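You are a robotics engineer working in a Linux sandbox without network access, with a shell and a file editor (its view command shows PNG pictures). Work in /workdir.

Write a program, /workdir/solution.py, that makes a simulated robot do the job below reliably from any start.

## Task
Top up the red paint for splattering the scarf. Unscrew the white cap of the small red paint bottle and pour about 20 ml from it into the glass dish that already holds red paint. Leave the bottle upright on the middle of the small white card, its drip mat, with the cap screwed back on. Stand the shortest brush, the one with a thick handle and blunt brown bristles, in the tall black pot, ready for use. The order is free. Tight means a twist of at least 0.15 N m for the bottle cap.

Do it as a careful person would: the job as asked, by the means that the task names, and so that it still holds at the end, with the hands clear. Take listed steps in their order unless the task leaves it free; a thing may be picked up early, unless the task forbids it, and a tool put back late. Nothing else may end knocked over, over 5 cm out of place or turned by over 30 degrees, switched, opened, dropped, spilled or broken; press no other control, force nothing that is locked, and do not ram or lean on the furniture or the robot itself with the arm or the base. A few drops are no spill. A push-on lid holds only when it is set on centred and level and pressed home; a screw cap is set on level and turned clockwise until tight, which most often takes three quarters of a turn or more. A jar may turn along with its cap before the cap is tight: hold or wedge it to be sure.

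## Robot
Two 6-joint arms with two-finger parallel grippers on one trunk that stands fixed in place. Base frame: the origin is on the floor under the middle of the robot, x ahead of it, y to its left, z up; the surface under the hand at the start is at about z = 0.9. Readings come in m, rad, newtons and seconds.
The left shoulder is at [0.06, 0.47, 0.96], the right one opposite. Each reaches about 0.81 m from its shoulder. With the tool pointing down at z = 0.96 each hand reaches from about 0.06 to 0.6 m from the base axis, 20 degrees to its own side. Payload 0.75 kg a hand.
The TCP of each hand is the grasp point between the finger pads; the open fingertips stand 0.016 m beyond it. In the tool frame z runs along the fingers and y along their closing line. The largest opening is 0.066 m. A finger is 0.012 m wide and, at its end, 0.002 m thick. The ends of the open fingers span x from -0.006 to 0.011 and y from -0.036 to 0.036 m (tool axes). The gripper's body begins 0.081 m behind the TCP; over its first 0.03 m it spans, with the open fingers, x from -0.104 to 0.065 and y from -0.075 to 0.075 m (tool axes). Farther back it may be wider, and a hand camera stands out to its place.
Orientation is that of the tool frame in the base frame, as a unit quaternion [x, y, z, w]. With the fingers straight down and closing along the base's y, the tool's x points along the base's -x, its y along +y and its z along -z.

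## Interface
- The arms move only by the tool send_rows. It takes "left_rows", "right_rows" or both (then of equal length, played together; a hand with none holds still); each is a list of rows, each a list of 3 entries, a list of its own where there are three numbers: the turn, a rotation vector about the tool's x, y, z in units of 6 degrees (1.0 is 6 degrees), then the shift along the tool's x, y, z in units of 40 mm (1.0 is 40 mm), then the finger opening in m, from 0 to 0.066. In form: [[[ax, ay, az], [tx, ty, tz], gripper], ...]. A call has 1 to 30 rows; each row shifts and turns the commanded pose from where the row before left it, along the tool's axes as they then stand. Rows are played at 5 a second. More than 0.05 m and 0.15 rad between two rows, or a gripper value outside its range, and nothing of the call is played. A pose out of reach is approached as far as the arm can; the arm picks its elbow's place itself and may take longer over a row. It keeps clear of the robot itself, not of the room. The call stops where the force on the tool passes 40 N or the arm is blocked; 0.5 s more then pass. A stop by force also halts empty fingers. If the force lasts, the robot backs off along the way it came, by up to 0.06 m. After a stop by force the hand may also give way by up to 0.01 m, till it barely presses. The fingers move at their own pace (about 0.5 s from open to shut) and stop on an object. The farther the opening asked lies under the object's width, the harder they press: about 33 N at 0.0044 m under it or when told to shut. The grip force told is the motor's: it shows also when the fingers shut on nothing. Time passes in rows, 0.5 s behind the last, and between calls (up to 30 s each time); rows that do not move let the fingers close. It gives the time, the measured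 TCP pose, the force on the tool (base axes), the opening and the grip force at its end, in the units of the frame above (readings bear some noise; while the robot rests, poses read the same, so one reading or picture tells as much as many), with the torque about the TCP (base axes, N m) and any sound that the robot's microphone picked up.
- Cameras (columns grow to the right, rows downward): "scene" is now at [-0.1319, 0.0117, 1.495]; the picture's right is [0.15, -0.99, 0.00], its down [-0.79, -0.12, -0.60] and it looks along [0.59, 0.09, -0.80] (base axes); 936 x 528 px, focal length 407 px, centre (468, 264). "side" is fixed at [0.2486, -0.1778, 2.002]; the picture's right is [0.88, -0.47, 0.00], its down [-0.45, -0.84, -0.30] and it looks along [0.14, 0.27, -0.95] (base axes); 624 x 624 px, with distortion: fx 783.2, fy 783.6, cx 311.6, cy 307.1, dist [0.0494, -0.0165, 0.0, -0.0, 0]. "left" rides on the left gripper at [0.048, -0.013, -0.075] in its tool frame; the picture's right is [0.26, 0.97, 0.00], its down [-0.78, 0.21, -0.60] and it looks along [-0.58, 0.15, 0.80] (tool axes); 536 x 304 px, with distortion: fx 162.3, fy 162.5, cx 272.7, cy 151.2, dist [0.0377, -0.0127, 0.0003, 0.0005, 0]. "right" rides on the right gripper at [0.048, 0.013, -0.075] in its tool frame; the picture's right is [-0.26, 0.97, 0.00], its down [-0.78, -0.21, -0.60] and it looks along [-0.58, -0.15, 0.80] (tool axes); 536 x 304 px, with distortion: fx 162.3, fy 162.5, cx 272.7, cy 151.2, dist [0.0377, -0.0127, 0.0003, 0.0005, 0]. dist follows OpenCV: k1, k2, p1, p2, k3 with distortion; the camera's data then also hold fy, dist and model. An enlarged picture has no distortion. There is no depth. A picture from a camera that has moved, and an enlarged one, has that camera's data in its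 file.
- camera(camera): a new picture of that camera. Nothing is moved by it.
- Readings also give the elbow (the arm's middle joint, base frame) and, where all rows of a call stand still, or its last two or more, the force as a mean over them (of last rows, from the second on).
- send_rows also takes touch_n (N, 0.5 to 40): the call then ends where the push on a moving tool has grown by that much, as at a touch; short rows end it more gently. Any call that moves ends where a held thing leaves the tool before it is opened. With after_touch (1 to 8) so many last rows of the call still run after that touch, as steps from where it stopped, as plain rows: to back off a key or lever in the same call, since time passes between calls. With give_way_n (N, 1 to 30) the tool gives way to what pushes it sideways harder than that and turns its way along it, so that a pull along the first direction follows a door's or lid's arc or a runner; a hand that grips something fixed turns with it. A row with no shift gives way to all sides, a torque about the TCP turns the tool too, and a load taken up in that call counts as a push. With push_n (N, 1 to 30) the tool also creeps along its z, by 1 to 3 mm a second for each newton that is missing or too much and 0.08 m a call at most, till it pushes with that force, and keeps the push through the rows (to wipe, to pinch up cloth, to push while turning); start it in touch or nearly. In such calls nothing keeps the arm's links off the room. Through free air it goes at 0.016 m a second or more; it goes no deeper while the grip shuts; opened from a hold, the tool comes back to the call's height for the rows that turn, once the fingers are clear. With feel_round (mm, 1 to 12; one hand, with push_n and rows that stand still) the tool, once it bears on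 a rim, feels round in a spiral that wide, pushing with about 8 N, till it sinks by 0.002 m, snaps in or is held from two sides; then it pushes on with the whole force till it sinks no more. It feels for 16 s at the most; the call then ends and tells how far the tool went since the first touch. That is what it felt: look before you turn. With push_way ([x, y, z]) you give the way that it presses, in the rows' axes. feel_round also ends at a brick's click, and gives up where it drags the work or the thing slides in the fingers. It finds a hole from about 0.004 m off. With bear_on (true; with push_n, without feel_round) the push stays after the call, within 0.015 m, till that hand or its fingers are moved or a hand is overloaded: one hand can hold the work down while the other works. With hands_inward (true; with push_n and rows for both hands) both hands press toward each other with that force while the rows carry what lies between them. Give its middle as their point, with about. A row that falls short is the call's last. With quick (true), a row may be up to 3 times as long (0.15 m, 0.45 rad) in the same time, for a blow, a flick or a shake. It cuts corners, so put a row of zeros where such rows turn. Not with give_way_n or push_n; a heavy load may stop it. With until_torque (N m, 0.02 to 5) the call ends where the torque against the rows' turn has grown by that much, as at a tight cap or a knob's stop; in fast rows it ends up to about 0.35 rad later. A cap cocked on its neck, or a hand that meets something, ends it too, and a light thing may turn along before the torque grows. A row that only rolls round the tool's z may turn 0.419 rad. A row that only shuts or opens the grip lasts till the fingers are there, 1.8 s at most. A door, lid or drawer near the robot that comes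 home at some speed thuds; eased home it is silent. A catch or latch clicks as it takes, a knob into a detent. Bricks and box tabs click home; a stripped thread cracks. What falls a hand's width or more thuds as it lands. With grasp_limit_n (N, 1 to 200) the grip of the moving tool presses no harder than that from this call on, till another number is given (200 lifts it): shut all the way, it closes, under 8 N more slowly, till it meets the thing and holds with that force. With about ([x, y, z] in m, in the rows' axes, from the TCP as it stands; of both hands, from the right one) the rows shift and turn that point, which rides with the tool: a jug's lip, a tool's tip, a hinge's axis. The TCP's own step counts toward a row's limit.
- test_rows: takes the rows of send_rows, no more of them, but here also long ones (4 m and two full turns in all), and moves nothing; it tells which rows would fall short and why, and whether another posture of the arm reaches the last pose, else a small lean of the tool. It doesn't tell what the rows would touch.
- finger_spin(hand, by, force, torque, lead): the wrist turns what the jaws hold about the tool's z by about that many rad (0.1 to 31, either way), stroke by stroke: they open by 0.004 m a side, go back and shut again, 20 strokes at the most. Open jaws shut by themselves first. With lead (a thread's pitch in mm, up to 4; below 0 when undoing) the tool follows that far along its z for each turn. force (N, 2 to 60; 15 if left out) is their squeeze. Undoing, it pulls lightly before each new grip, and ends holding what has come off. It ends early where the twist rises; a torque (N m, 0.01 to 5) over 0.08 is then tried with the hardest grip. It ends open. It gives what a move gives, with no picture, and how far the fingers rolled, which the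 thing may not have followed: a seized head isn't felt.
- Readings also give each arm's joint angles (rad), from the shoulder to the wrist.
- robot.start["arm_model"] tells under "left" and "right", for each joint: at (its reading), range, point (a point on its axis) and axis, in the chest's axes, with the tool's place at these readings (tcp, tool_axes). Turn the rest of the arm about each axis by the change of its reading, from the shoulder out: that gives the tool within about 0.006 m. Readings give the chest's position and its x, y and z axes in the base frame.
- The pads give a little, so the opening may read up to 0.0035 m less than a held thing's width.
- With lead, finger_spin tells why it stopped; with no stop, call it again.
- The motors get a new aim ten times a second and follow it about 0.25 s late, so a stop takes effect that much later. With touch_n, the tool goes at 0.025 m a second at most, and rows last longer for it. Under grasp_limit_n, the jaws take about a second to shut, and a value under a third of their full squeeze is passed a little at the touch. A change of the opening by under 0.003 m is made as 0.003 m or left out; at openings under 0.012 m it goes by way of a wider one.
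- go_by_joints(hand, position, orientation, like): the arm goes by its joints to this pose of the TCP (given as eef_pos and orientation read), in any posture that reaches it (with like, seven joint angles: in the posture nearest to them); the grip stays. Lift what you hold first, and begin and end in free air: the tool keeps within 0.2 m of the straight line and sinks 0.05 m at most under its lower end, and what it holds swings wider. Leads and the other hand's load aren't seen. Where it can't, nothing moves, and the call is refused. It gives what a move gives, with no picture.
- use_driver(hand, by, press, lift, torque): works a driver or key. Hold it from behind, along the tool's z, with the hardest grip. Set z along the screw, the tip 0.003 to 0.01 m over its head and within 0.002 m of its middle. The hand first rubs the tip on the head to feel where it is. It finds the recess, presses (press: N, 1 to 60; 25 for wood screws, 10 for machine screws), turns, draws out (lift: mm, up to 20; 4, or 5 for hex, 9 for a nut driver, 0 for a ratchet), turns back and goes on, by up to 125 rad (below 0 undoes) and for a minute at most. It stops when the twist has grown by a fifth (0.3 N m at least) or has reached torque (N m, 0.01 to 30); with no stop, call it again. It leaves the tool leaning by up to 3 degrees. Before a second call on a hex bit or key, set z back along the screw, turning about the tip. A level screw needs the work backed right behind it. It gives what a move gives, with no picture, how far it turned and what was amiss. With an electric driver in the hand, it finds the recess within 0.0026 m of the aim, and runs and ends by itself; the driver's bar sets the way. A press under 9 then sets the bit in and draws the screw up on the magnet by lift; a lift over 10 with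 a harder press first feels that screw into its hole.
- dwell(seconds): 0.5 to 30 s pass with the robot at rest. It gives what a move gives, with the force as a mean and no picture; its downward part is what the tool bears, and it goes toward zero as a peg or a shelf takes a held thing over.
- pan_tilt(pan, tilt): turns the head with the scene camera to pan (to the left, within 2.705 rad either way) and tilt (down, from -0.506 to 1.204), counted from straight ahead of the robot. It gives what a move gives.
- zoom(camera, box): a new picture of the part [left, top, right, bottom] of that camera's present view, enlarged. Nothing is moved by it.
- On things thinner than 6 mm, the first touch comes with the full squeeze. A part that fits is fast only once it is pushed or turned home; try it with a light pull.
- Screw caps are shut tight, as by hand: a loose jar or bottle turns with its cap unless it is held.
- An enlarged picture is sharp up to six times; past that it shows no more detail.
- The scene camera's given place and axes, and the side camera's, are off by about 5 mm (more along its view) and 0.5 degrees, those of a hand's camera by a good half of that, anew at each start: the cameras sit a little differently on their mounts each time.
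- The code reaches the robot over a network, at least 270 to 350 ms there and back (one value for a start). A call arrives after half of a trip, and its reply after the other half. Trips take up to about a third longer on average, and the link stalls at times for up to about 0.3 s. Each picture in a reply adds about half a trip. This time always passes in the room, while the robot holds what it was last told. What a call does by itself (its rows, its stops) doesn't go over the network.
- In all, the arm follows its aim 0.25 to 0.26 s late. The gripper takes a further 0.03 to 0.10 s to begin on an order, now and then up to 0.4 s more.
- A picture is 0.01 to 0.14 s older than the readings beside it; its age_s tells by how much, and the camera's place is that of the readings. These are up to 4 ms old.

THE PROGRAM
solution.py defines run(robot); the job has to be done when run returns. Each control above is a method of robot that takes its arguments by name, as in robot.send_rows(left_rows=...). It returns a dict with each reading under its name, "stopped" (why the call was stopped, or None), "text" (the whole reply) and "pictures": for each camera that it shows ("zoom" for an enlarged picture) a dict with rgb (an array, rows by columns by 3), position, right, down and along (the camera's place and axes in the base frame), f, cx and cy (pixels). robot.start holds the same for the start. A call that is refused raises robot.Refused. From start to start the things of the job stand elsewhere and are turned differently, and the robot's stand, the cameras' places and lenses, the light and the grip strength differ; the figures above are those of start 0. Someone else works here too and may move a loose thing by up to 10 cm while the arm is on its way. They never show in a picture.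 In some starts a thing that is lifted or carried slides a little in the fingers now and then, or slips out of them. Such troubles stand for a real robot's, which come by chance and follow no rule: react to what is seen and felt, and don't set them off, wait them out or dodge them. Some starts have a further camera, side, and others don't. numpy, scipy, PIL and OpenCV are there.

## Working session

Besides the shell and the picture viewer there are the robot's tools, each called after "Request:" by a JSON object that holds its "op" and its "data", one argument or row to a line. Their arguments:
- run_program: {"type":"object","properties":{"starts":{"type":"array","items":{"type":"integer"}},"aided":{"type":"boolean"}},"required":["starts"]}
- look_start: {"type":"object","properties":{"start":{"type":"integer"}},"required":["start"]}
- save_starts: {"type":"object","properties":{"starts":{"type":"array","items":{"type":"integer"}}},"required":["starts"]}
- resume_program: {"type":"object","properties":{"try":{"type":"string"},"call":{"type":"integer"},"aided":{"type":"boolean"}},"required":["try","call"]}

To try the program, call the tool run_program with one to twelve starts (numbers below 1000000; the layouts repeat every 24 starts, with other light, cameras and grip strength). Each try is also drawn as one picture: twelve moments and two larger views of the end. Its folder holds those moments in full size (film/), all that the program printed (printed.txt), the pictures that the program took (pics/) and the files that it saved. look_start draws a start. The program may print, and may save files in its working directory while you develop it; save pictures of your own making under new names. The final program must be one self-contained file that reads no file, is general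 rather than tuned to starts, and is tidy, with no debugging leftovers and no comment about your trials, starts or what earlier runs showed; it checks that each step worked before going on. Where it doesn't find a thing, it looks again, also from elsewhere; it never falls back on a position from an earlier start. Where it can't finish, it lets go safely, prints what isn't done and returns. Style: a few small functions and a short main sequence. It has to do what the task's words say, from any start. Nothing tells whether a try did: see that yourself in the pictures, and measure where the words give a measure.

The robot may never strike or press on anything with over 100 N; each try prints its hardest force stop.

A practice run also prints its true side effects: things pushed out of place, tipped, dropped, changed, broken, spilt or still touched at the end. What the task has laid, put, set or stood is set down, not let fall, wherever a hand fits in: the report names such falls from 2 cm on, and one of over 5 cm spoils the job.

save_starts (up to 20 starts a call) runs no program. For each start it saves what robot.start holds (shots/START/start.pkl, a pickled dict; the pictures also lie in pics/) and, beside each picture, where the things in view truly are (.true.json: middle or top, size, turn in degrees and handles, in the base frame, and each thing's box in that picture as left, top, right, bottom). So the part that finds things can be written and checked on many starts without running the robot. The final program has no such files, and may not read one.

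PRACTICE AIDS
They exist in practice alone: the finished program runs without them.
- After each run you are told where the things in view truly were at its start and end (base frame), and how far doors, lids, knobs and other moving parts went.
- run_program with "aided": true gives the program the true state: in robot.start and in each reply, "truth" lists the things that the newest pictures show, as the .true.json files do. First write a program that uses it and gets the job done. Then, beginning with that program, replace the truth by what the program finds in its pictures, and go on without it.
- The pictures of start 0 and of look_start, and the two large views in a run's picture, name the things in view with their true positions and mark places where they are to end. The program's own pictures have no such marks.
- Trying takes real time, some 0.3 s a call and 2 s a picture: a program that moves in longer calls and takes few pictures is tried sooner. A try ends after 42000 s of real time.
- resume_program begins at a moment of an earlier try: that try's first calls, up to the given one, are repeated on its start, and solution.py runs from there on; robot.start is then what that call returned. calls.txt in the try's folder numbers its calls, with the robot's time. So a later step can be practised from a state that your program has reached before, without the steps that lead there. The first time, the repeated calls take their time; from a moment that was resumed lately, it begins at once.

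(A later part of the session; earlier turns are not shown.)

View /workdir/runs/054_start138/film.png

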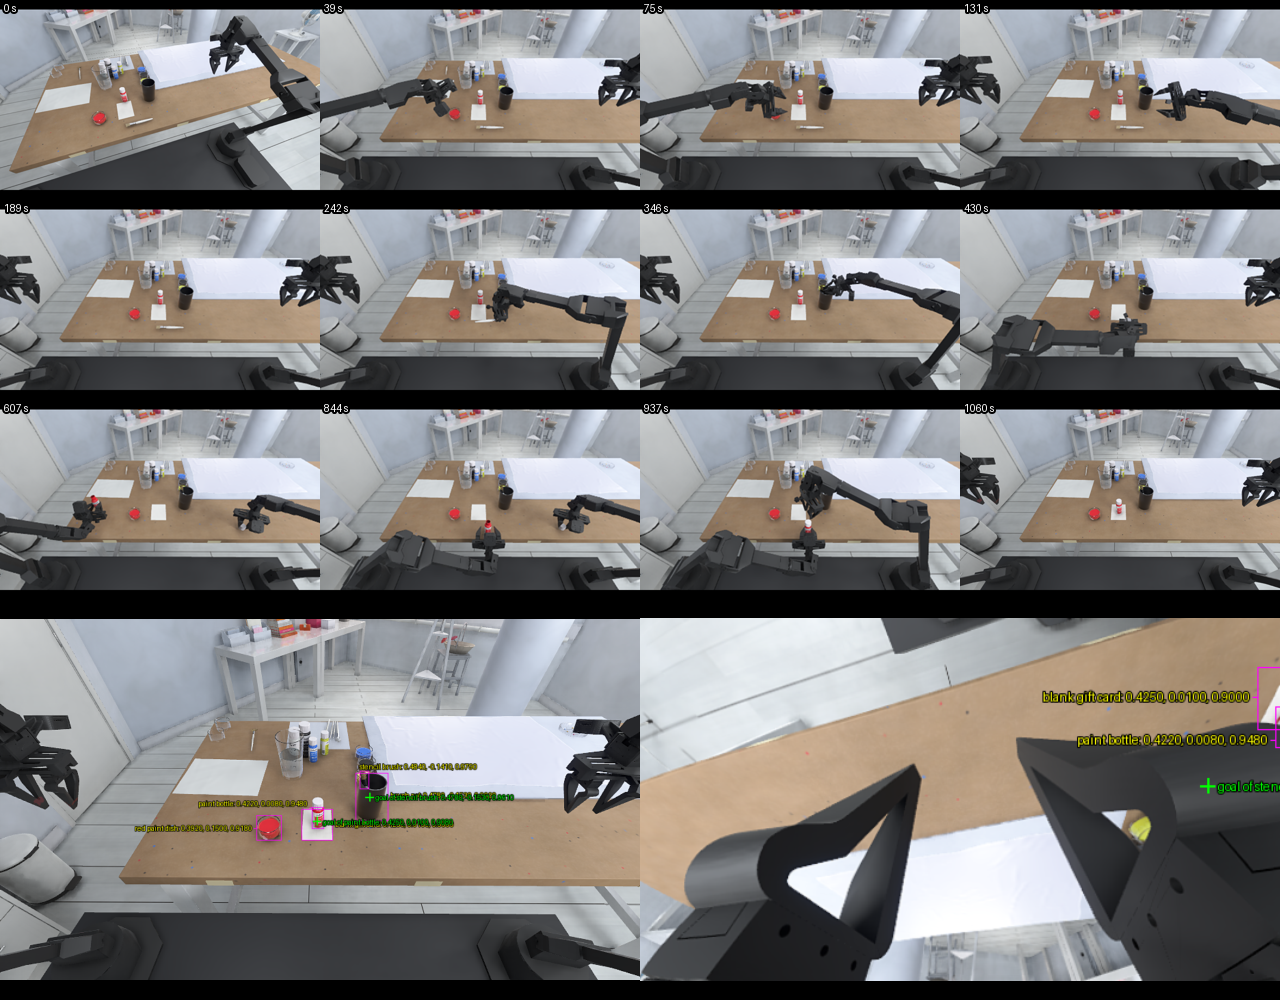

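```bash
cd /workdir; sed -n 1,5p runs/054_start138/calls.txt; awk 'NR>=330 && NR<=500' runs/054_start138/calls.txt | tr '\n' ';' ; echo; ls runs/054_start138/pics | grep -v json | tr '\n' ' '; cat src/d_arm.py
```

```text
1 2.1 s send_rows
2 4.3 s send_rows
3 5.8 s pan_tilt
4 6.1 s camera
5 6.6 s zoom
330 583.3 s camera;331 585.6 s send_rows;332 586.6 s send_rows;333 587.6 s send_rows;334 588.6 s send_rows;335 589.6 s send_rows;336 590.6 s send_rows;337 591.8 s send_rows;338 593.1 s dwell;339 594.4 s dwell;340 596.2 s send_rows;341 597.2 s send_rows;342 598.5 s dwell;343 598.7 s camera;344 599.2 s zoom;345 599.7 s zoom;346 606.5 s send_rows;347 607.5 s send_rows;348 607.8 s zoom;349 609.3 s dwell;350 609.6 s camera;351 615.0 s send_rows;352 616.2 s dwell;353 616.5 s camera;354 620.5 s send_rows;355 622.8 s dwell;356 626.6 s send_rows;357 631.4 s dwell;358 634.8 s send_rows;359 635.0 s zoom;360 636.5 s dwell;361 636.8 s camera;362 643.2 s send_rows;363 644.2 s send_rows;364 645.5 s dwell;365 645.7 s camera;366 647.9 s send_rows;367 648.9 s send_rows;368 649.9 s send_rows;369 650.9 s send_rows;370 652.0 s send_rows;371 653.0 s send_rows;372 654.0 s send_rows;373 655.0 s send_rows;374 656.0 s send_rows;375 656.9 s send_rows;376 657.9 s send_rows;377 658.9 s send_rows;378 659.9 s send_rows;379 660.9 s send_rows;380 661.9 s send_rows;381 662.9 s send_rows;382 663.9 s send_rows;383 665.7 s send_rows;384 666.0 s zoom;385 667.6 s send_rows;386 668.6 s send_rows;387 669.6 s send_rows;388 670.6 s send_rows;389 672.0 s send_rows;390 673.8 s send_rows;391 674.8 s send_rows;392 676.1 s dwell;393 676.4 s camera;394 676.8 s zoom;395 677.4 s zoom;396 683.5 s send_rows;397 684.5 s send_rows;398 684.8 s zoom;399 686.3 s dwell;400 686.6 s camera;401 691.4 s send_rows;402 692.6 s dwell;403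 692.9 s camera;404 696.9 s send_rows;405 699.2 s dwell;406 703.0 s send_rows;407 707.8 s dwell;408 710.6 s send_rows;409 710.9 s zoom;410 712.3 s dwell;411 712.6 s camera;412 717.4 s send_rows;413 718.7 s dwell;414 719.0 s camera;415 722.9 s send_rows;416 725.2 s dwell;417 729.0 s send_rows;418 733.8 s dwell;419 736.6 s send_rows;420 736.9 s zoom;421 738.3 s dwell;422 738.6 s camera;423 743.4 s send_rows;424 744.7 s dwell;425 745.0 s camera;426 748.9 s send_rows;427 751.2 s dwell;428 755.0 s send_rows;429 759.8 s dwell;430 762.6 s send_rows;431 762.9 s zoom;432 764.3 s dwell;433 764.6 s camera;434 769.4 s send_rows;435 770.7 s dwell;436 771.0 s camera;437 774.9 s send_rows;438 777.2 s dwell;439 781.1 s send_rows;440 785.9 s dwell;441 788.8 s send_rows;442 789.1 s zoom;443 790.6 s dwell;444 790.9 s camera;445 795.6 s send_rows;446 796.9 s dwell;447 797.2 s camera;448 801.2 s send_rows;449 803.5 s dwell;450 807.2 s send_rows;451 812.0 s dwell;452 814.8 s send_rows;453 815.1 s zoom;454 820.9 s send_rows;455 821.9 s send_rows;456 823.2 s dwell;457 823.5 s camera;458 825.4 s send_rows;459 826.4 s send_rows;460 827.4 s send_rows;461 828.4 s send_rows;462 829.4 s send_rows;463 830.4 s send_rows;464 831.4 s send_rows;465 832.4 s send_rows;466 833.4 s send_rows;467 834.4 s send_rows;468 835.4 s send_rows;469 836.4 s send_rows;470 838.2 s send_rows;471 838.5 s zoom;472 839.7 s send_rows;473 840.7 s send_rows;474 841.7 s send_rows;475 842.7 s send_rows;476 843.7 s send_rows;477 844.6 s send_rows;478 846.4 s send_rows;479 847.7 s dwell;480 848.0 s camera;481 848.5 s zoom;482 853.6 s send_rows;483 854.5 s send_rows;484 861.5 s send_rows;485 865.5 s send_rows;486 866.7 s send_rows;487 867.7 s send_rows;488 868.7 s send_rows;489 869.7 s send_rows;490 870.7 s send_rows;491 871.9 s dwell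;492 872.2 s camera;493 873.7 s dwell;494 874.0 s camera;495 874.4 s zoom;496 876.1 s send_rows;497 877.1 s send_rows;498 878.1 s send_rows;499 879.1 s send_rows;500 880.4 s dwell;
000_left.png 000_right.png 000_scene.png 000_side.png 005_scene.png 006_zoom.png 007_zoom.png 008_zoom.png 009_zoom.png 010_zoom.png 011_zoom.png 013_zoom.png 014_zoom.png 015_zoom.png 016_zoom.png 017_zoom.png 018_zoom.png 019_zoom.png 021_zoom.png 022_zoom.png 023_zoom.png 024_zoom.png 025_zoom.png 030_left.png 035_left.png 040_left.png 044_left.png 048_left.png 053_left.png 061_right.png 067_right.png 072_right.png 076_right.png 080_right.png 085_right.png 089_zoom.png 091_zoom.png 092_zoom.png 093_zoom.png 094_zoom.png 095_zoom.png 096_zoom.png 097_zoom.png 098_zoom.png 099_zoom.png 101_zoom.png 102_zoom.png 103_zoom.png 104_zoom.png 105_zoom.png 106_zoom.png 107_zoom.png 108_zoom.png 109_zoom.png 110_zoom.png 112_zoom.png 113_zoom.png 114_zoom.png 115_zoom.png 122_right.png 127_right.png 139_right.png 140_zoom.png 145_right.png 146_zoom.png 169_zoom.png 170_zoom.png 171_zoom.png 172_zoom.png 173_zoom.png 174_zoom.png 175_zoom.png 176_zoom.png 177_zoom.png 183_right.png 190_right.png 201_right.png 202_zoom.png 207_right.png 208_zoom.png 209_zoom.png 210_zoom.png 225_zoom.png 226_zoom.png 227_zoom.png 228_zoom.png 229_zoom.png 230_zoom.png 232_zoom.png 233_zoom.png 234_zoom.png 235_zoom.png 236_zoom.png 237_zoom.png 238_zoom.png 239_zoom.png 245_left.png 252_left.png 265_left.png 266_zoom.png 269_left.png 270_zoom.png 295_zoom.png 296_zoom.png 297_zoom.png 298_zoom.png 299_zoom.png 300_zoom.png 301_zoom.png 302_zoom.png 303_zoom.png 304_zoom.png 311_left.png 312_zoom.png 318_left.png 319_zoom.png 332_right.png 337_right.png 352_left.png 354_right.png 355_zoom.png 366_left.png 370_left.png 383_left.png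 384_zoom.png 385_zoom.png 389_zoom.png 391_left.png 394_left.png 400_zoom.png 402_left.png 407_left.png 426_zoom.png 435_left.png 436_zoom.png 437_zoom.png 441_zoom.png 443_left.png 446_left.png 452_zoom.png 454_left.png 458_left.png 464_zoom.png 466_left.png 469_left.png 476_zoom.png 478_left.png 481_left.png 487_zoom.png 489_left.png 492_left.png 499_zoom.png 503_left.png 517_zoom.png 527_right.png 528_zoom.png 539_left.png 541_right.png 542_zoom.png 548_left.png 550_right.png 551_zoom.png 559_left.png 561_right.png 562_zoom.png 571_left.png 573_right.png 574_zoom.png 582_left.png 584_right.png 585_zoom.png 590_left.png 592_right.png 593_zoom.png 606_zoom.png 607_zoom.png 608_zoom.png 609_zoom.png 610_zoom.png 611_zoom.png 612_zoom.png 613_zoom.png 614_zoom.png 615_zoom.png 616_zoom.png 617_zoom.png 623_left.png 630_left.png 639_left.png 640_zoom.png 643_left.png 644_zoom.png 666_zoom.png 667_zoom.png 668_zoom.png 669_zoom.png 670_zoom.png 671_zoom.png 672_zoom.png 673_zoom.png # ---------------------------------------------------------------- the arms

OPEN = 0.066
NOTHING = np.zeros((0, 4))
FINGER_TAPER = 0.35
# Fingers that read less than this on the bottle have its neck, and it has slid down so far.
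NECK_OPENING, NECK_SLIDE = 0.021, 0.046
FRICTION = np.array([0.0025, 0.015, 0.008, 0.003, 0.0035, 0.003])


class Trouble(Exception):
    """A step did not work out."""


def finger_balls():
    """One finger, on the +y side of a shut gripper, as balls in the tool's frame."""
    parts = []
    for z in (13.5, 10.5, 7, 3, -1.5, -7, -13, -20, -29, -39, -51, -64):
        low, high, inner, radius = (np.interp(-z, [-16, 42, 58], v)
                                    for v in ([-3, -24, -29], [11, 29, 29], [0, 4, 5], [2, 12, 13]))
        parts.append(balls(grid(np.linspace(low + radius, high - radius, 4), inner + radius, z), radius))
    return np.vstack(parts)


FINGER = finger_balls()
GRIPPER_BODY = np.vstack([
    balls(grid([-7, 7], np.linspace(-63, 63, 9), -90), 17),
    balls(grid([-98, -74], [-12, 12], [-107, -125]), 16),
    balls(grid([-50, -30], 0, -124), 20),
    balls(grid([30, 53], [-13, 13], -87), 15),
    balls(grid(0, 0, [-135, -165, -200]), 38)])


def hand_balls(opening):
    finger = FINGER + [0, opening / 2, 0, 0]
    return np.vstack([finger, finger * [1, -1, 1, 1], GRIPPER_BODY])


class Arm:
    """One arm. Its joints q are as read; its poses are true ones, as far as its error is known.

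    While it holds the bottle from the side, stand and taken are its pose and the bottle's place in it at the grasp.
    """

    def __init__(self, robot, hand):
        self.robot, self.hand, self.twin = robot, hand, None
        self.error = np.zeros(15)
        self.grip = self.wide = OPEN
        self.holds, self.in_hand, self.width = None, np.eye(4), OPEN
        self.stand, self.taken = None, None
        self.take_in(robot.start, np.delete(robot.start[hand + "_joint angles"], 2))

    def take_in(self, reply, aimed=None):
        """Take in a reply's readings. The lag is how far friction holds the joints behind their aim."""
        if self.stand is not None:
            self.feel_bottle(reply[self.hand + "_opening"])
        q = np.delete(reply[self.hand + "_joint angles"], 2)
        self.lag = np.clip((self.q + self.lag if aimed is None else aimed) - q, -FRICTION, FRICTION)
        self.q, self.opening = q, reply[self.hand + "_opening"]
        self.read = shift(*reply[self.hand + "_eef_pos"])
        self.read[:3, :3] = Rotation.from_quat(reply[self.hand + "_orientation"]).as_matrix()
        self.torque = -self.read[:3, 2] @ reply[self.hand + "_moment"]

    def feel_bottle(self, opening):
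        """The fingers stand in a V, so they close further as a bottle held from the side creeps towards the palm."""
        if opening < NECK_OPENING:
            self.in_hand = self.taken @ shift(z=-NECK_SLIDE)
        else:
            self.in_hand = shift(z=(opening - self.opening) / FINGER_TAPER) @ self.in_hand

    def note(self, reply, aimed=None):
        self.take_in(reply, aimed)
        self.twin.take_in(reply)
        if reply["stopped"]:
            self.lag = np.zeros(6)
        return reply["stopped"]

    def wait(self, seconds=0.5):
        self.note(self.robot.dwell(seconds=seconds))

    def pose_at(self, q):
        return shift(*self.error[6:9]) @ links(self.hand, q + self.error[:6])[2]

    @property
    def pose(self):
        return self.pose_at(self.q) @ inv(links(self.hand, self.q)[2]) @ self.read

    @property
    def thing(self):
        """The pose of what the hand holds."""
        return self.pose @ self.in_hand

    def tool_for(self, pose):
        return pose @ inv(self.in_hand)

    def camera_pose(self, q, read, error):
        """Where the hand's camera truly is, given its read pose, joint offsets, base shift and mount error."""
        true = shift(*error[6:9]) @ links(self.hand, q + error[:6])[2]
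        return true @ inv(links(self.hand, q)[2]) @ read @ motion(error[9:])

    def postures(self, T):
        return postures(self.hand, shift(*-self.error[6:9]) @ T, self.error[:6])

    def follow(self, poses, q=None):
        """Joint angles along the poses, without a jump, or None."""
        path = [self.q if q is None else q]
        for T in poses:
            near = [q for q in self.postures(T) if abs(q - path[-1]).max() < 0.6]
            if not near:
                return None
            path.append(near[0])
        return path[1:]

    def balls(self, q=None, opening=None, loaded=True):
        """The hand, its load and the forearm as balls (x, y, z, radius)."""
        elbow, wrist, T = links(self.hand, (self.q if q is None else q) + self.error[:6])
        load = carry(self.in_hand, SHAPES[self.holds]) if self.holds and loaded else NOTHING
        hand = np.vstack([hand_balls(opening or self.opening), load])
        return np.vstack([carry(T, hand), balls(np.linspace(wrist, elbow, 7)[1:], 40)]) + np.r_[self.error[6:9], 0]

    def send(self, steps, aimed=None, **options):
        """Play steps (shift and rotation vector) as rows. Gives the reason if they were stopped."""
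        rows = [[(v[3:] / (6 * DEG)).tolist(), (v[:3] / 0.04).tolist(), self.grip] for v in steps]
        return self.note(self.robot.send_rows(**{self.hand + "_rows": rows}, **options), aimed)

    def play(self, path, boost=1.0):
        """Go through the joint angles, a row each, aiming ahead of them by the joints' friction."""
        for first in range(0, len(path), 30):
            steps, q, lag = [], self.q, self.lag
            aim = links(self.hand, q + lag)[2]
            part = path[first:first + 30]
            for i, goal in enumerate(part):
                ahead = part[min(i + 2, len(part) - 1)] - q
                lag = lag + boost * np.clip(abs(ahead) / 0.002 - 0.5, 0, 1) * (FRICTION * np.sign(ahead) - lag)
                q, v = goal, twist(inv(aim) @ links(self.hand, goal + lag)[2])
                steps.append(v / max(1, np.linalg.norm(v[:3]) / 0.049, np.linalg.norm(v[3:]) / 0.149))
                aim = aim @ motion(steps[-1])
            stopped = self.send(steps, q + lag)
            if stopped:
                raise Trouble(f"the {self.hand} arm was stopped ({stopped})")

    def trace(self, poses):
        path = self.follow(poses)
        if path is None:
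            raise Trouble(f"the {self.hand} arm cannot follow its way")
        self.play(path)

    def line(self, goal, step=0.01, tolerance=0.005):
        """Move straight to a pose, close in on it, and take back the aim so that the joints do not creep on."""
        self.trace(between(self.pose, goal, step, 6 * step))
        for slack in np.array([0, 0, 0, 0.3, 0.6, 0.9, 1.2, 1.5]) * MM:
            miss = twist(inv(self.pose) @ goal)
            if max(np.linalg.norm(miss[:3]), np.linalg.norm(miss[3:]) / 8) < tolerance + slack:
                break
            self.play(self.follow([goal]) or [], boost=0.7)
        self.send([twist(inv(links(self.hand, self.q + self.lag)[2]) @ links(self.hand, self.q)[2])], self.q)
        log("line", self.hand, (self.pose[:3, 3] - goal[:3, 3]) / MM)  #D

    def sink(self, goal, step=0.0025, press=0.009):
        """Lower the tool in short steps, steering with the wrist, till it is at the goal or something holds it up.

        That shows in how far it trails its aim: by press near the goal, and by more where it is still high.
        """
        def nudge(v):
            aimed = self.follow([self.pose_at(self.q + self.lag) @ motion(v)])
            if not aimed:
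                raise Trouble(f"the {self.hand} hand cannot go down")
            return self.send([v], aimed[0])
        self.trace([above(self.pose, -1.5 * MM)])
        height, trail, stopped = (self.pose - goal)[2, 3], 0, None
        while height > 0 and trail < press + max(0, height - 0.008) and not stopped:
            miss = (inv(self.pose) @ above(goal, height))[:3, 3]
            aside = 0.7 * miss / max(1, np.linalg.norm(miss) / 0.004)
            stopped = nudge(np.r_[aside - step * self.pose[2, :3], np.cross(UP, aside) / HAND])
            before, height = height, (self.pose - goal)[2, 3]
            trail = max(0, trail + step - (before - height))
            TRAIL.append((self.pose - goal)[:3, 3] / MM)  #D
        if trail > 0.003 and not stopped:
            nudge(np.r_[(trail - 0.003) * self.pose[2, :3], 0, 0, 0])
        log("sink", self.hand, trail / MM, twist(inv(goal) @ self.pose)[3:] / DEG, trail_text())  #D

    def roll(self, end, pitch=0.0, rate=0.1, **options):
        """Roll the tool towards this reading of its last joint, along a thread, by one call's worth at most."""
        angle = np.clip(end - self.q[5], -30 * rate, 30 * rate)
        count = min(30, int(abs(angle) / rate) + 1)
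        step = np.array([0, 0, pitch / (2 * np.pi), 0, 0, 1]) * SIGN[self.hand] * angle / count
        return self.send([step] * count, **options)

    def open(self, opening=None):
        """Open the fingers, by default as wide as they were last."""
        self.grip = self.wide = opening or self.wide
        self.holds = self.stand = None
        self.send(np.zeros((2, 6)))

    def shut(self, force=200):
        self.grip = 0.0
        self.send(np.zeros((2, 6)), grasp_limit_n=force)
        self.width = self.opening

    def check_hold(self):
        """Make sure that the shut fingers still have between them what they were shut on."""
        if self.grip or self.opening < max(self.width / 2, 0.004):
            self.holds = self.stand = None
            raise Trouble(f"the {self.hand} hand holds nothing")
```

```bash
cd /workdir/dev; timeout 560 python t61.py 054; cat t60.py
```

```text
054_start138 ['348:0.0', '359:-0.0', '398:0.0', '409:0.0', '420:-0.0', '431:5.6', '442:14.5', '453:18.7'] first 17.4 mm
054_start139 ['294:0.0', '305:0.0', '316:0.5', '327:11.2', '338:19.1'] first 16.8 mm
054_start140 ['274:0.0', '285:-0.0', '296:0.0', '307:9.7', '318:17.5', '329:21.0'] first 17.2 mm
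054_start141 ['287:0.0', '298:-0.1', '309:-0.1', '320:5.6', '331:15.2', '342:19.3'] first 16.6 mm
054_start142 ['271:0.0', '282:-0.0', '293:-0.1', '304:6.9', '315:15.8', '326:22.1'] first 16.0 mm
054_start143 ['272:0.0', '283:0.0', '294:0.3', '305:11.8', '316:19.1', '327:16.5'] first 18.2 mm
054_start144 ['332:0.0', '343:-0.0', '354:1.2', '365:10.1', '376:18.5'] first 17.5 mm
054_start145 ['310:0.0', '321:0.3', '332:0.3', '343:3.0', '354:12.5', '365:18.5', '376:21.5'] first 16.4 mm
054_start146 ['273:0.0', '284:0.1', '295:1.9', '306:11.1', '317:18.6'] first 17.3 mm
054_start147 ['316:0.0', '327:0.0', '338:-0.2', '349:7.9', '360:12.9', '371:20.4'] first 17.7 mm
054_start148 ['322:0.0', '333:-0.1', '344:-0.1', '355:6.8', '366:16.4', '377:19.9'] first 17.1 mm
054_start149 ['265:0.0', '276:0.9', '287:0.2', '298:4.8', '309:18.4', '320:20.1'] first 17.1 mm
from pv import *
import sys
def pics(run):
    calls=[l.split() for l in open(f'/workdir/runs/{run}/calls.txt')]
    cs=[(int(l[0]),float(l[1])) for l in calls if l[-1] in('camera','zoom')]
    fs=sorted([f for f in glob.glob(f'/workdir/runs/{run}/pics/*.png') if not f.split('/')[-1].startswith('000')],key=lambda f:int(f.split('/')[-1].split('_')[0]))
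    assert len(cs)==len(fs),(len(cs),len(fs))
    return [(c,t,f,json.load(open(f[:-4]+'.json'))) for (c,t),f in zip(cs,fs)]
def vw(p):
    d={k:(np.array(v) if isinstance(v,list) else v) for k,v in p[3].items()}; d['rgb']=cv2.imread(p[2])[...,::-1].copy(); return View(d)
if __name__=='__main__':
    P=pics(sys.argv[1]); ims=[]
    for i,p in enumerate(P):
        if i>1 and p[2].endswith('zoom.png') and P[i-1][2].endswith('right.png') and P[i-2][2].endswith('left.png'):
            im=cv2.imread(p[2]); h,w=im.shape[:2]; im=cv2.resize(im[:,w//2-int(h*.3):w//2+int(h*.3)],(180,300),interpolation=cv2.INTER_AREA)
            cv2.putText(im,f'{p[0]} {p[1]:.0f}s',(3,15),0,.5,(0,255,255),2); ims.append(im)
    print(len(ims)); show(ims,9)
```

View /workdir/dev/m.png

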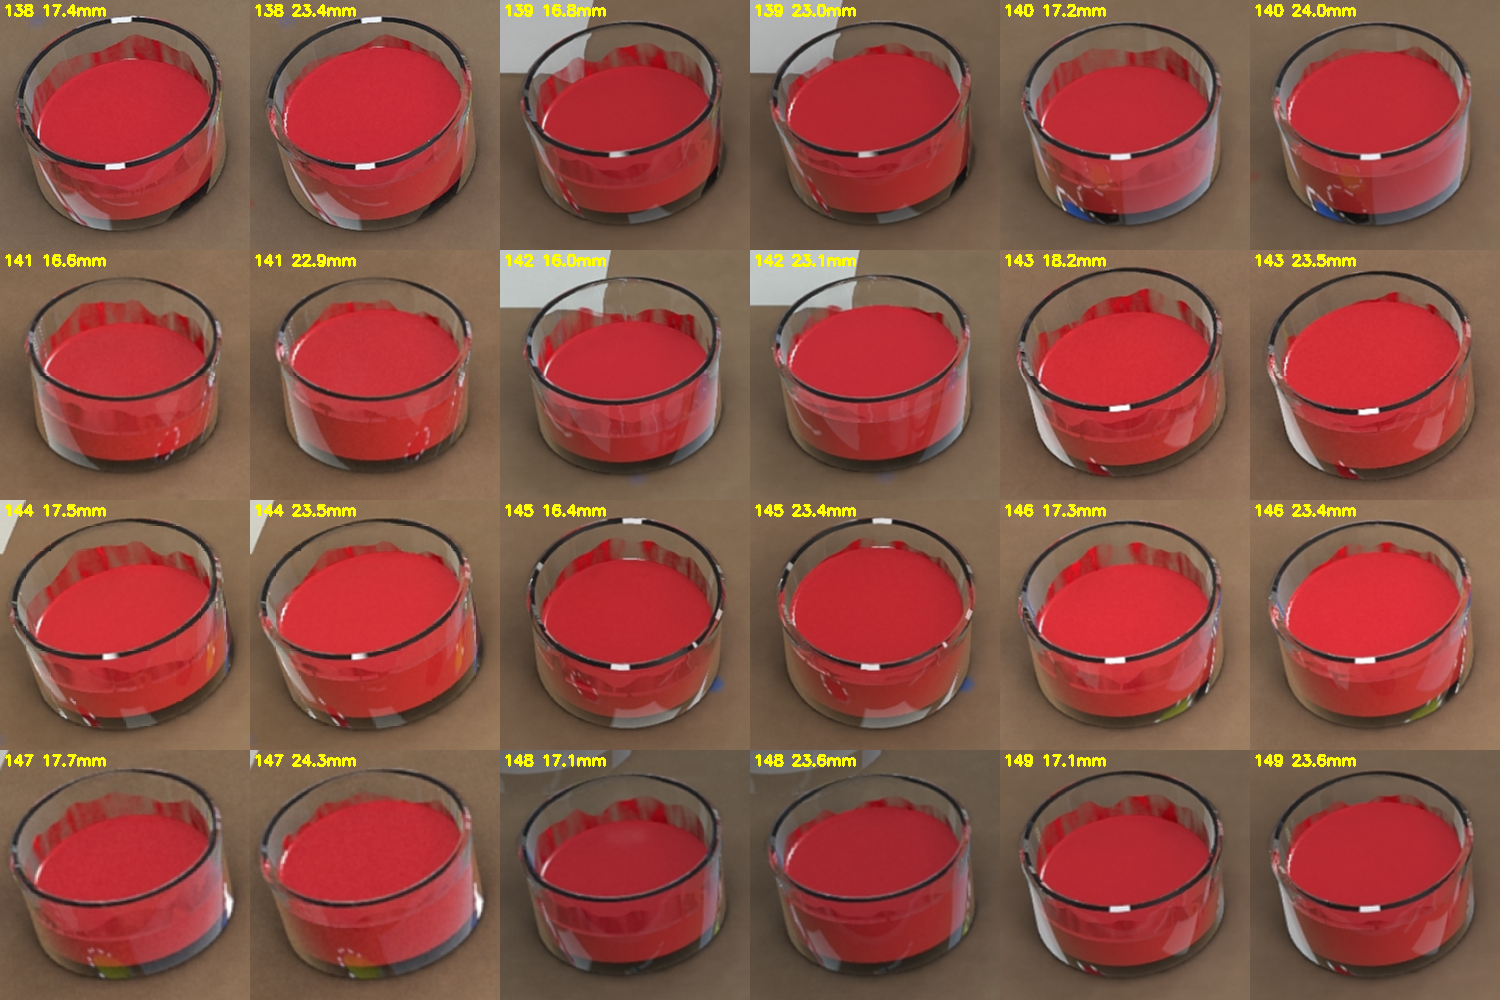

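```bash
cd /workdir; awk 'NR>=215 && NR<=366' runs/054_start138/calls.txt | tr '\n' ';' ; echo; cat src/f_moves.py src/h_bottle.py src/k_main.py
```

```text
215 392.7 s send_rows;216 393.9 s send_rows;217 394.9 s send_rows;218 396.2 s dwell;219 396.5 s camera;220 398.9 s send_rows;221 399.9 s send_rows;222 400.9 s send_rows;223 402.0 s send_rows;224 403.0 s send_rows;225 404.0 s send_rows;226 405.0 s send_rows;227 406.4 s send_rows;228 408.0 s send_rows;229 409.0 s send_rows;230 410.3 s dwell;231 410.6 s camera;232 411.0 s zoom;233 418.4 s send_rows;234 419.7 s dwell;235 420.0 s camera;236 420.5 s zoom;237 422.2 s send_rows;238 423.2 s send_rows;239 424.3 s send_rows;240 425.3 s send_rows;241 426.3 s send_rows;242 427.3 s send_rows;243 428.3 s send_rows;244 429.2 s send_rows;245 430.2 s send_rows;246 431.2 s send_rows;247 432.2 s send_rows;248 433.2 s send_rows;249 434.3 s send_rows;250 435.3 s send_rows;251 436.3 s send_rows;252 437.3 s send_rows;253 439.6 s send_rows;254 442.4 s send_rows;255 443.4 s send_rows;256 444.4 s send_rows;257 451.3 s send_rows;258 458.1 s send_rows;259 458.4 s zoom;260 460.3 s zoom;261 461.2 s zoom;262 462.1 s zoom;263 463.0 s zoom;264 463.8 s zoom;265 465.7 s zoom;266 466.4 s zoom;267 467.1 s zoom;268 468.0 s zoom;269 469.9 s send_rows;270 477.1 s send_rows;271 484.0 s send_rows;272 488.8 s send_rows;273 490.1 s dwell;274 490.4 s camera;275 490.9 s zoom;276 492.5 s send_rows;277 493.5 s send_rows;278 494.5 s send_rows;279 495.5 s send_rows;280 496.8 s dwell;281 497.1 s camera;282 497.6 s zoom;283 500.2 s send_rows;284 501.2 s send_rows;285 502.2 s send_rows;286 503.2 s send_rows;287 504.2 s send_rows;288 505.2 s send_rows;289 506.6 s send_rows;290 508.0 s send_rows;291 514.8 s send_rows;292 519.7 s send_rows;293 521.0 s dwell;294 521.3 s camera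;295 523.1 s send_rows;296 524.1 s send_rows;297 525.1 s send_rows;298 526.4 s dwell;299 526.7 s camera;300 529.2 s send_rows;301 530.2 s send_rows;302 531.6 s send_rows;303 538.5 s send_rows;304 545.2 s send_rows;305 546.8 s send_rows;306 547.9 s send_rows;307 549.4 s send_rows;308 550.4 s send_rows;309 551.4 s send_rows;310 552.4 s send_rows;311 553.4 s send_rows;312 554.7 s dwell;313 555.0 s camera;314 556.4 s dwell;315 556.7 s camera;316 557.2 s zoom;317 559.1 s send_rows;318 560.1 s send_rows;319 567.0 s send_rows;320 570.8 s send_rows;321 573.6 s send_rows;322 574.6 s send_rows;323 576.9 s send_rows;324 577.9 s send_rows;325 579.2 s dwell;326 579.5 s camera;327 580.7 s send_rows;328 581.7 s send_rows;329 583.0 s dwell;330 583.3 s camera;331 585.6 s send_rows;332 586.6 s send_rows;333 587.6 s send_rows;334 588.6 s send_rows;335 589.6 s send_rows;336 590.6 s send_rows;337 591.8 s send_rows;338 593.1 s dwell;339 594.4 s dwell;340 596.2 s send_rows;341 597.2 s send_rows;342 598.5 s dwell;343 598.7 s camera;344 599.2 s zoom;345 599.7 s zoom;346 606.5 s send_rows;347 607.5 s send_rows;348 607.8 s zoom;349 609.3 s dwell;350 609.6 s camera;351 615.0 s send_rows;352 616.2 s dwell;353 616.5 s camera;354 620.5 s send_rows;355 622.8 s dwell;356 626.6 s send_rows;357 631.4 s dwell;358 634.8 s send_rows;359 635.0 s zoom;360 636.5 s dwell;361 636.8 s camera;362 643.2 s send_rows;363 644.2 s send_rows;364 645.5 s dwell;365 645.7 s camera;366 647.9 s send_rows;
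# ---------------------------------------------------------------- choosing poses, picking and placing

AMPLE, LIFT = 0.03, 0.035
NO_WAY = (0, None, None)
# How wide the fingers open for a grip, and the least and the most that they read when shut on it.
JAWS = {"brush": (0.032, 0.007, 0.016), "bottle": (0.054, 0.023, 0.034), "cap": (0.054, 0.025, 0.0305), "body": (OPEN, 0.024, 0.034)}


def ease(q):
    """How far a posture is from stretch, a straight wrist and the joints' ends, on the scale of a clearance."""
    ends = min((q - JOINT_LOW).min(), (JOINT_HIGH - q).min())
    return AMPLE * min((q[2] - 0.55) / 0.5, (abs(q[4]) - 0.12) / 0.35, (ends - 0.03) / 0.3)


def merit(values):
    """A worst-case score, with the mean as a tie-breaker."""
    values = np.minimum(values, AMPLE)
    return values.min() + 0.2 * values.mean() * (values.min() > 0)


def best_way(cell, arm, ways, without=(), start=None, **shape):
    """Of several ways (lists of poses) the roomiest one: its score, itself and the joint angles at its start."""
    clearance, best = cell.room(arm, without, **shape), NO_WAY
    for way in ways:
        for q in [start] if start is not None else [q for q in arm.postures(way[0]) if abs(q[3]) < 1.9]:
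            path = arm.follow([T for a, b in zip(way, way[1:]) for T in between(a, b, 0.03, 0.2)], q)
            if path is None:
                continue
            eases = [ease(p) for p in [q] + path]
            if merit(eases + [AMPLE] * len(eases)) > best[0]:
                score = merit(eases + [clearance(p) for p in [q] + path]) * (1 - 0.03 * abs(q[3]) - 0.01 * abs(q[5]))
                best = max(best, (score, way, q), key=first_item)
    return best


def require(plan, what):
    if plan[0] <= 0:
        raise Trouble(f"there is no room to {what}")
    return plan[1:]


def look_at(cell, arm, name):
    """Make sure with a hand's camera that a thing is about where it is thought to be, and note its exact place.

    A camera that looks along the table tells the place only sideways, and the head's has to confirm it.
    """
    shape, known, level = cell.looks(name), cell.places[name], arm.pose[2, 2] > -0.3
    fits = [fit_on_table(cell.snapshot(arm), shape, known, 30, (1e-6 if level else 0.008, 0.008))]
    if level:
        fits.append(fit_on_table(close_up(cell, name, known), shape, known))
    log("look", name, [((inv(known) @ place)[:2, 3] / MM, held) for place, held in fits])  #D
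    if fits[-1][1] < (0.45 if level else 0.3) or max(apart(place, known) for place, _ in fits) > 0.012:
        raise Trouble(f"the {name} is not where it was")
    cell.places[name] = fits[0][0]


def close_on(cell, arm, name, grip, jaws):
    """Steer by the hand's camera to the grip, a pose in the thing's frame, and shut the fingers; if need be less deep."""
    look_at(cell, arm, name)
    for back in (0, 3 * MM):
        arm.line(behind(cell.places[name] @ grip, back), 0.005, MM)
        in_hand = inv(arm.pose) @ cell.places[name]
        arm.shut()
        log("grasp", name, arm.hand, arm.opening, cell.robot.last[arm.hand + "_grip_force"])  #D
        if JAWS[jaws][1] < arm.opening < JAWS[jaws][2]:
            arm.in_hand = shift(y=-(in_hand @ grip)[1, 3]) @ in_hand
            return
        arm.open()
    raise Trouble(f"the {arm.hand} hand missed the {name}")


def grasp(cell, arm, name, way, q, jaws):
    """Go to the start of the way and grasp the thing at its second pose."""
    grip = inv(cell.places[name]) @ way[1]
    arm.open(JAWS[jaws][0])
    cell.travel(arm, q)
    look_at(cell, arm, name)
    arm.line(behind(cell.places[name] @ grip, 0.035), tolerance=2 * MM)
    close_on(cell, arm, name, grip, jaws)


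def follow_slide(cell, arm):
    """See anew where the held thing sits in the hand. It can only have slid along the finger pads."""
    views = [cell.snapshot(arm), cell.zoom(arm.pose[:3, 3], 0.09)]
    arm.check_hold()
    dump(arm, views)  #D
    spread, best = [0.008, 0.0005, 0.008, 0.005, 0.15, 0.005], (0, None)
    for swing, outwards in ((0, 0), (0.25, 0), (-0.25, 0), (0, 0.01), (0, -0.01), (0.5, 0), (-0.5, 0)):
        guess = shift(z=outwards) @ turn(1, swing) @ arm.in_hand
        (pose,), (held,) = fit_poses(views, [(OUTLINES[arm.holds], arm.pose @ guess, spread, inv(guess))], 30)
        best = max(best, (held - 0.1 * abs(swing), inv(arm.pose) @ pose), key=first_item)
        if best[0] > 0.7:
            break
    log("held", arm.holds, best[1] is not None and twist(best[1] @ inv(arm.in_hand)) / MM, best[0], truth_in_hand(arm))  #D
    if best[0] < 0.4:
        raise Trouble(f"the {arm.holds} in the {arm.hand} hand cannot be made out")
    arm.in_hand = best[1]


def pick_up(cell, arm, name, way, q):
    """Grasp a thing on the way and lift it to the way's end."""
    grasp(cell, arm, name, way, q, name)
    arm.holds = cell.looks(name)
    arm.line(way[-1] @ inv(way[1]) @ arm.pose, tolerance=0.01)
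    follow_slide(cell, arm)


def let_go(arm):
    arm.open()
    arm.line(behind(arm.pose, 0.07), 0.007, 0.01)


def kind(shape):
    return shape.split()[-1]


def over_table(T, opening):
    """The tool's pose set a little lower, as far as the fingers stay off the table."""
    return above(T, max(-2 * MM, TABLE - lowest(carry(T, hand_balls(opening)))))


def plan_put(cell, arm, shape, grip, place):
    """The best way to set down a thing held by this grip. One that stands is turned as suits the arm."""
    opening = JAWS[kind(shape)][0]
    ends = [over_table(place @ turn(2, yaw) @ grip, opening) for yaw in ([0] if shape in LYING else np.arange(0, 360, 15) * DEG)]
    ways = [[above(T, LIFT), T, behind(T, 0.07)] for T in ends]
    return best_way(cell, arm, ways, [kind(shape), "table"], opening=opening, loaded=False)


def put_down(cell, arm, place, look=True):
    """Carry the held thing to a place on the table and set it down."""
    shape = arm.holds
    way, q = require(plan_put(cell, arm, shape, inv(arm.in_hand), place), f"put the {shape} down")
    place = upright(way[1] @ arm.in_hand, place)
    cell.travel(arm, q, [kind(shape)])
    if look:
        follow_slide(cell, arm)
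    goal = over_table(arm.tool_for(place), arm.opening)
    arm.line(above(goal, 0.022), tolerance=3 * MM)
    arm.sink(goal)
    cell.shapes[kind(shape)], cell.places[kind(shape)] = shape, place
    let_go(arm)


# ---------------------------------------------------------------- things that lie

def lying_grips(shape, alongs, slants):
    """The tool in a lying thing's frame, slanted towards its -x, the fingertips just clear of the table."""
    grips, fingers = [], hand_balls(JAWS[kind(shape)][0])[:2 * len(FINGER)]
    for along, slant, lean, roll in product(alongs, np.array(slants) * DEG, [0] if shape == "brush" else [0, -0.35, 0.35], (0, np.pi)):
        T = shift(along, 0, LYING[shape]) @ turn(0, lean) @ tool_pose([0, 0, 0], np.pi, slant, roll) @ shift(-0.004)
        grips.append(T @ shift(z=(MM - lowest(carry(T, fingers))) / T[2, 2]))
    return [T for T in grips if lowest(carry(T, GRIPPER_BODY)) > 8 * MM]


def plan_take(cell, arm, name, grip, place):
    """The way to take a lying thing. One that juts out over the table's edge is lifted inwards."""
    T, jut = place @ grip, 0.01 - cell.inset(apply(place, SHAPES[cell.looks(name)][:, :3])).min()
    way = [behind(T, 0.07), T, shift(np.clip(2 * jut, 0, 0.07), 0, LIFT) @ T]
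    return best_way(cell, arm, [way], [name, "table"], opening=JAWS[name][0])


def best_take(cell, name, uses, place):
    """Of the uses, each (score, arm, grip), the best one for a thing that lies at the place."""
    best = NO_WAY
    for score, arm, grip in sorted(uses, key=first_item, reverse=True):
        if score > best[0]:
            best = max(best, (min(score, plan_take(cell, arm, name, grip, place)[0]), arm, grip), key=first_item)
    return best


def plan_relay(cell, name, uses):
    """The best (score, arm, grip, place) by which to lay a thing handier on the table first."""
    shape, best = cell.looks(name), NO_WAY
    takes = [(plan_take(cell, arm, name, grip, cell.places[name])[0], arm, grip)
             for arm in cell.arms for grip in lying_grips(shape, (0.037, -0.01, -0.035), (70, 90, 110, 125, 140))]
    others = np.vstack([cell.obstacles([name])[1:], [*cell.places["card"][:2, 3], 0.065, TABLE + 0.02]])
    for inset, y, yaw in product((0.04, 0.08), np.arange(-0.3, 0.16, 0.05), np.arange(0, 360, 30) * DEG):
        place = cell.near_edge(inset + LYING[shape] + 0.045 * abs(np.cos(yaw)), y) @ turn(2, yaw)
        free = 2 * gaps(carry(place, SHAPES[shape]), others).min()
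        onward = min(free, best_take(cell, name, [use for use in uses if use[0] > best[0]], place)[0]) if free > best[0] else 0
        if onward > best[0]:
            score, arm, grip = best_take(cell, name, takes, place)
            score = min(score, onward) * (1 - 2 * (0.08 - inset)) - 0.01 * apart(place, cell.places[name])
            best = max(best, (score, arm, grip, place), key=first_item)
    return best


def take_lying(cell, name, grips, plan_use):
    """Pick a lying thing up by the grip that best suits its use, and give the arm. One that lies awkwardly is first laid handier."""
    def pick(arm, grip):
        pick_up(cell, arm, name, *require(plan_take(cell, arm, name, grip, cell.places[name]), f"take the {name}"))
        return arm
    uses = [(plan_use(arm, grip)[0], arm, grip) for arm in cell.arms for grip in grips]
    direct = best_take(cell, name, uses, cell.places[name])
    relay = plan_relay(cell, name, uses) if direct[0] < 0.02 else NO_WAY
    log("lying plans", name, direct[0], relay[0])  #D
    if relay[0] > max(1.2 * direct[0], 0):
        put_down(cell, pick(*relay[1:3]), relay[3])
        survey_all(cell)
        direct = best_take(cell, name, uses, cell.places[name])
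    return pick(*require(direct, f"take the {name}"))
# ---------------------------------------------------------------- carrying and holding the bottle

CAP_GRIP, SHOULDER_GRIP, BODY_GRIP, POUR_LIFT = 0.095, 0.056, 0.04, 0.066
# About so far the held bottle has slid down when its base no longer shows in the hand's camera.
OUT_OF_VIEW = 0.024


def plan_reach(cell, arm, place, pitch, roll):
    """The best way to reach a bottle standing at the place, by its cap if that is on, and to lift it."""
    point = place[:3, 3] + UP * (CAP_GRIP - 2 * MM if cell.looks("bottle") == "bottle" else SHOULDER_GRIP)
    grips = [tool_pose(point, bearing(arm.hand, point) + off, pitch, roll) for off in np.arange(-60, 61, 15) * DEG]
    ways = [[behind(T, 0.07), T, above(T, LIFT)] for T in grips]
    return best_way(cell, arm, ways, ["bottle"], opening=JAWS["bottle"][0])


def take_standing(cell, target):
    """Pick the standing bottle up so that it can be stood at the target, and give the arm."""
    plans = []
    for arm, pitch, roll in product([arm for arm in cell.arms if not arm.holds], np.array([80, 65, 50, 35]) * DEG, (0, np.pi)):
        take, put = (plan_reach(cell, arm, place, pitch, roll) for place in (cell.places["bottle"], target))
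        plans.append((min(take[0], put[0]) * (1 + 0.1 * pitch), arm, *take[1:]))
    arm, way, q = require(max(plans, key=first_item), "carry the bottle")
    pick_up(cell, arm, "bottle", way, q)
    return arm


def take_fallen(cell, target):
    """Pick the fallen bottle up by its cap so that it can be stood at the target, and give the arm."""
    grips = lying_grips("fallen bottle", [0.044], (35, 45, 55))
    arm = take_lying(cell, "bottle", grips, lambda arm, grip: plan_put(cell, arm, "bottle", inv(FALLEN_AXIS) @ grip, target))
    arm.holds, arm.in_hand = "bottle", arm.in_hand @ FALLEN_AXIS
    return arm


def carry_bottle(cell, target):
    """Stand the bottle at the target, and see that it stands."""
    take = take_fallen if cell.looks("bottle") in LYING else take_standing
    put_down(cell, take(cell, target), target)
    survey_all(cell)
    if cell.looks("bottle") in LYING:
        raise Trouble("the bottle has fallen over")


def plan_hold(cell, place):
    """The best way for the left hand to the body of a bottle at the place, if the right one can turn its cap there."""
    grips = [tool_pose(place[:3, 3] + UP * BODY_GRIP, heading, 0.03) for heading in np.arange(-20, 11, 10) * DEG]
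    score, way, q = best_way(cell, cell.left, [[behind(T, 0.06), T] for T in grips], ["bottle"], opening=OPEN)
    top = tool_pose(place[:3, 3] + UP * CAP_GRIP, 0, np.pi / 2)
    spin = best_way(cell, cell.right, [[above(top, 0.08), top]], ["bottle"], opening=OPEN)[0]
    swept = gaps(np.array([[*top[:3, 3] + UP * 0.1, 0.125]]), cell.obstacles(["bottle"])[1:]).min()
    return min(score, spin, swept, 2 * (cell.inset(place[:3, 3]) - 0.02)) + 0.3 * min(score, spin), way, q


def work_spot(cell):
    """A free spot near the table's edge, where both hands can get at the bottle."""
    spots = [cell.near_edge(0.04, y) for y in np.arange(-0.2, 0.06, 0.02)]
    others = cell.obstacles(["bottle"])[1:]
    return max(spots, key=lambda spot: min(plan_hold(cell, spot)[0], gaps(carry(spot, BOTTLE_BALLS), others).min()))


def hold_bottle(cell):
    """Bring the bottle to the work spot and take its body in the left hand."""
    arm = cell.left
    survey_all(cell)
    spot = work_spot(cell)
    if cell.looks("bottle") in LYING or plan_hold(cell, cell.places["bottle"])[0] < 0.6 * plan_hold(cell, spot)[0]:
        carry_bottle(cell, spot)
    cell.spot = cell.places["bottle"]
    grasp(cell, arm, "bottle", *require(plan_hold(cell, cell.spot), "hold the bottle"), "body")
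    arm.holds, arm.stand, arm.taken = "bottle", arm.pose, arm.in_hand


def base_slide(arm, view):
    """How far the held bottle lies up its axis from where it is thought to be, by where its red begins. None if that is out of view."""
    heights = np.arange(-40, 24, 0.5)
    red = redness(view, apply(arm.thing, grid(0, 0, heights))[:, None] + circle(5, 0, 6) @ arm.thing[:3, :3].T).mean(1)
    steps = [red[i:i + 10].mean() - red[i - 16:i].mean() for i in range(16, len(red) - 10)]
    log("slide", heights[16 + np.argmax(steps)], max(steps))  #D
    return heights[16 + np.argmax(steps)] * MM if max(steps) > 0.55 else None


def follow_base(cell):
    """See how far the held bottle has slid along its axis. Tells whether it is still well held."""
    arm = cell.left
    slide = base_slide(arm, cell.snapshot(arm))
    arm.check_hold()
    if arm.opening > NECK_OPENING:
        arm.in_hand = arm.in_hand @ shift(z=(arm.in_hand - arm.taken)[0, 3] - OUT_OF_VIEW if slide is None else slide)
    down, _, outwards = (arm.in_hand - arm.taken)[:3, 3]
    log("base", down / MM, outwards / MM, arm.opening, truth_in_hand(arm))  #D
    return abs(down) < 0.011 and outwards > -0.005


def lifted(arm):
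    return arm.thing[2, 3] > TABLE + 0.015


def stand_held_bottle(cell):
    """Stand the bottle that the left hand holds where it was taken, without letting go."""
    def standing(height):
        return shift(*(arm.stand @ (arm.taken - arm.in_hand))[:3, 3]) @ above(arm.stand, height)
    arm = cell.left
    if lifted(arm):
        arm.line(above(arm.stand, POUR_LIFT), 0.015, 0.01)
        follow_base(cell)
        arm.line(standing(0.018), tolerance=3 * MM)
    if arm.thing[2, 3] > TABLE + 0.004:
        arm.sink(standing(-0.006))
    arm.check_hold()


def regrip_bottle(cell):
    """Stand the bottle down, see where it stands, and take it afresh as at first."""
    arm = cell.left
    stand_held_bottle(cell)
    stand, guess = arm.stand, shift(*(arm.thing - arm.stand @ arm.taken)[:2, 3]) @ cell.spot
    arm.open()
    place, held = fit_on_table(cell.zoom(guess[:3, 3] + UP * 0.07, 0.06), cell.looks("bottle"), guess)
    log("regrip", (place - guess)[:2, 3] / MM, (place - cell.spot)[:2, 3] / MM, held, truth("paint bottle"))  #D
    if held < 0.45 or apart(place, guess) > 0.015:
        raise Trouble("the bottle does not stand where it was put")
    arm.line(shift(*(place - cell.spot)[:2, 3]) @ stand, 0.004, 1.5 * MM)
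    arm.shut()
    log("regripped", arm.opening)  #D
    arm.check_hold()
    arm.holds, arm.stand, arm.in_hand, cell.places["bottle"] = "bottle", stand, arm.taken, place


def place_bottle(cell):
    """Stand the bottle on the middle of the card and see that it is there."""
    def placed_well():
        log("on card", apart(cell.places["bottle"], cell.places["card"]) / MM)  #D
        return cell.looks("bottle") not in LYING and apart(cell.places["bottle"], cell.places["card"]) < 0.006
    survey_all(cell)
    if not placed_well():
        carry_bottle(cell, cell.places["card"])
    if not placed_well():
        raise Trouble("the bottle is not on the middle of the card")
# ---------------------------------------------------------------- the job

def withdraw(cell, arm):
    """Open an empty hand, draw it back from what it is near and park it."""
    if not arm.grip or cell.room(arm)(arm.q) < 0.01:
        with suppress(Trouble):
            let_go(arm)
    cell.park(arm)


def recover(cell):
    """After a mishap, put a carried brush or bottle back and get empty hands out of the way."""
    for arm in cell.arms[::-1]:
        with suppress(Trouble):
            arm.wait()
            arm.check_hold()
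        with suppress(Trouble, cell.robot.Refused):
            if arm.holds and arm.holds != "cap" and arm.stand is None:
                put_down(cell, arm, cell.places[kind(arm.holds)], look=False)
            if not arm.holds:
                withdraw(cell, arm)


def free_hands(cell):
    """Set down the cap, if it is still held, and the bottle, and take the hands away."""
    if cell.right.holds == "cap":
        put_cap_down(cell)
    withdraw(cell, cell.right)
    if cell.left.stand is not None:
        stand_held_bottle(cell)
    withdraw(cell, cell.left)


def attempt(cell, step, tries=5):
    """Do a step, recovering from mishaps in between. Tells whether it worked."""
    if skip(step):  #D
        return True  #D
    for _ in range(tries):
        try:
            save(cell, step)  #D
            step(cell)
            return True
        except (Trouble, cell.robot.Refused) as trouble:
            print(f"{step.__name__}: {trouble}")
            recover(cell)
    return False


def run(robot):
    robot = Tap(robot)  #D
    cell = Cell(robot)
    cell = resumed(cell)  #D
    ready = attempt(cell, prepare)
    brush = ready and attempt(cell, stand_brush)
    cell.loose.remove("brush")
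    opened = ready and attempt(cell, open_bottle)
    poured = opened and attempt(cell, pour)
    closed = opened and attempt(cell, close_bottle)
    clear = attempt(cell, free_hands)
    placed = ready and clear and (closed or not opened) and attempt(cell, place_bottle)
    results = {"standing the brush in the pot": brush, "pouring the paint": poured, "screwing the cap back on": closed,
               "standing the bottle on the card": placed, "taking the hands clear": clear}
    undone = [what for what, done in results.items() if not done]
    print("Not done: " + ", ".join(undone) if undone else "The job is done.")
```

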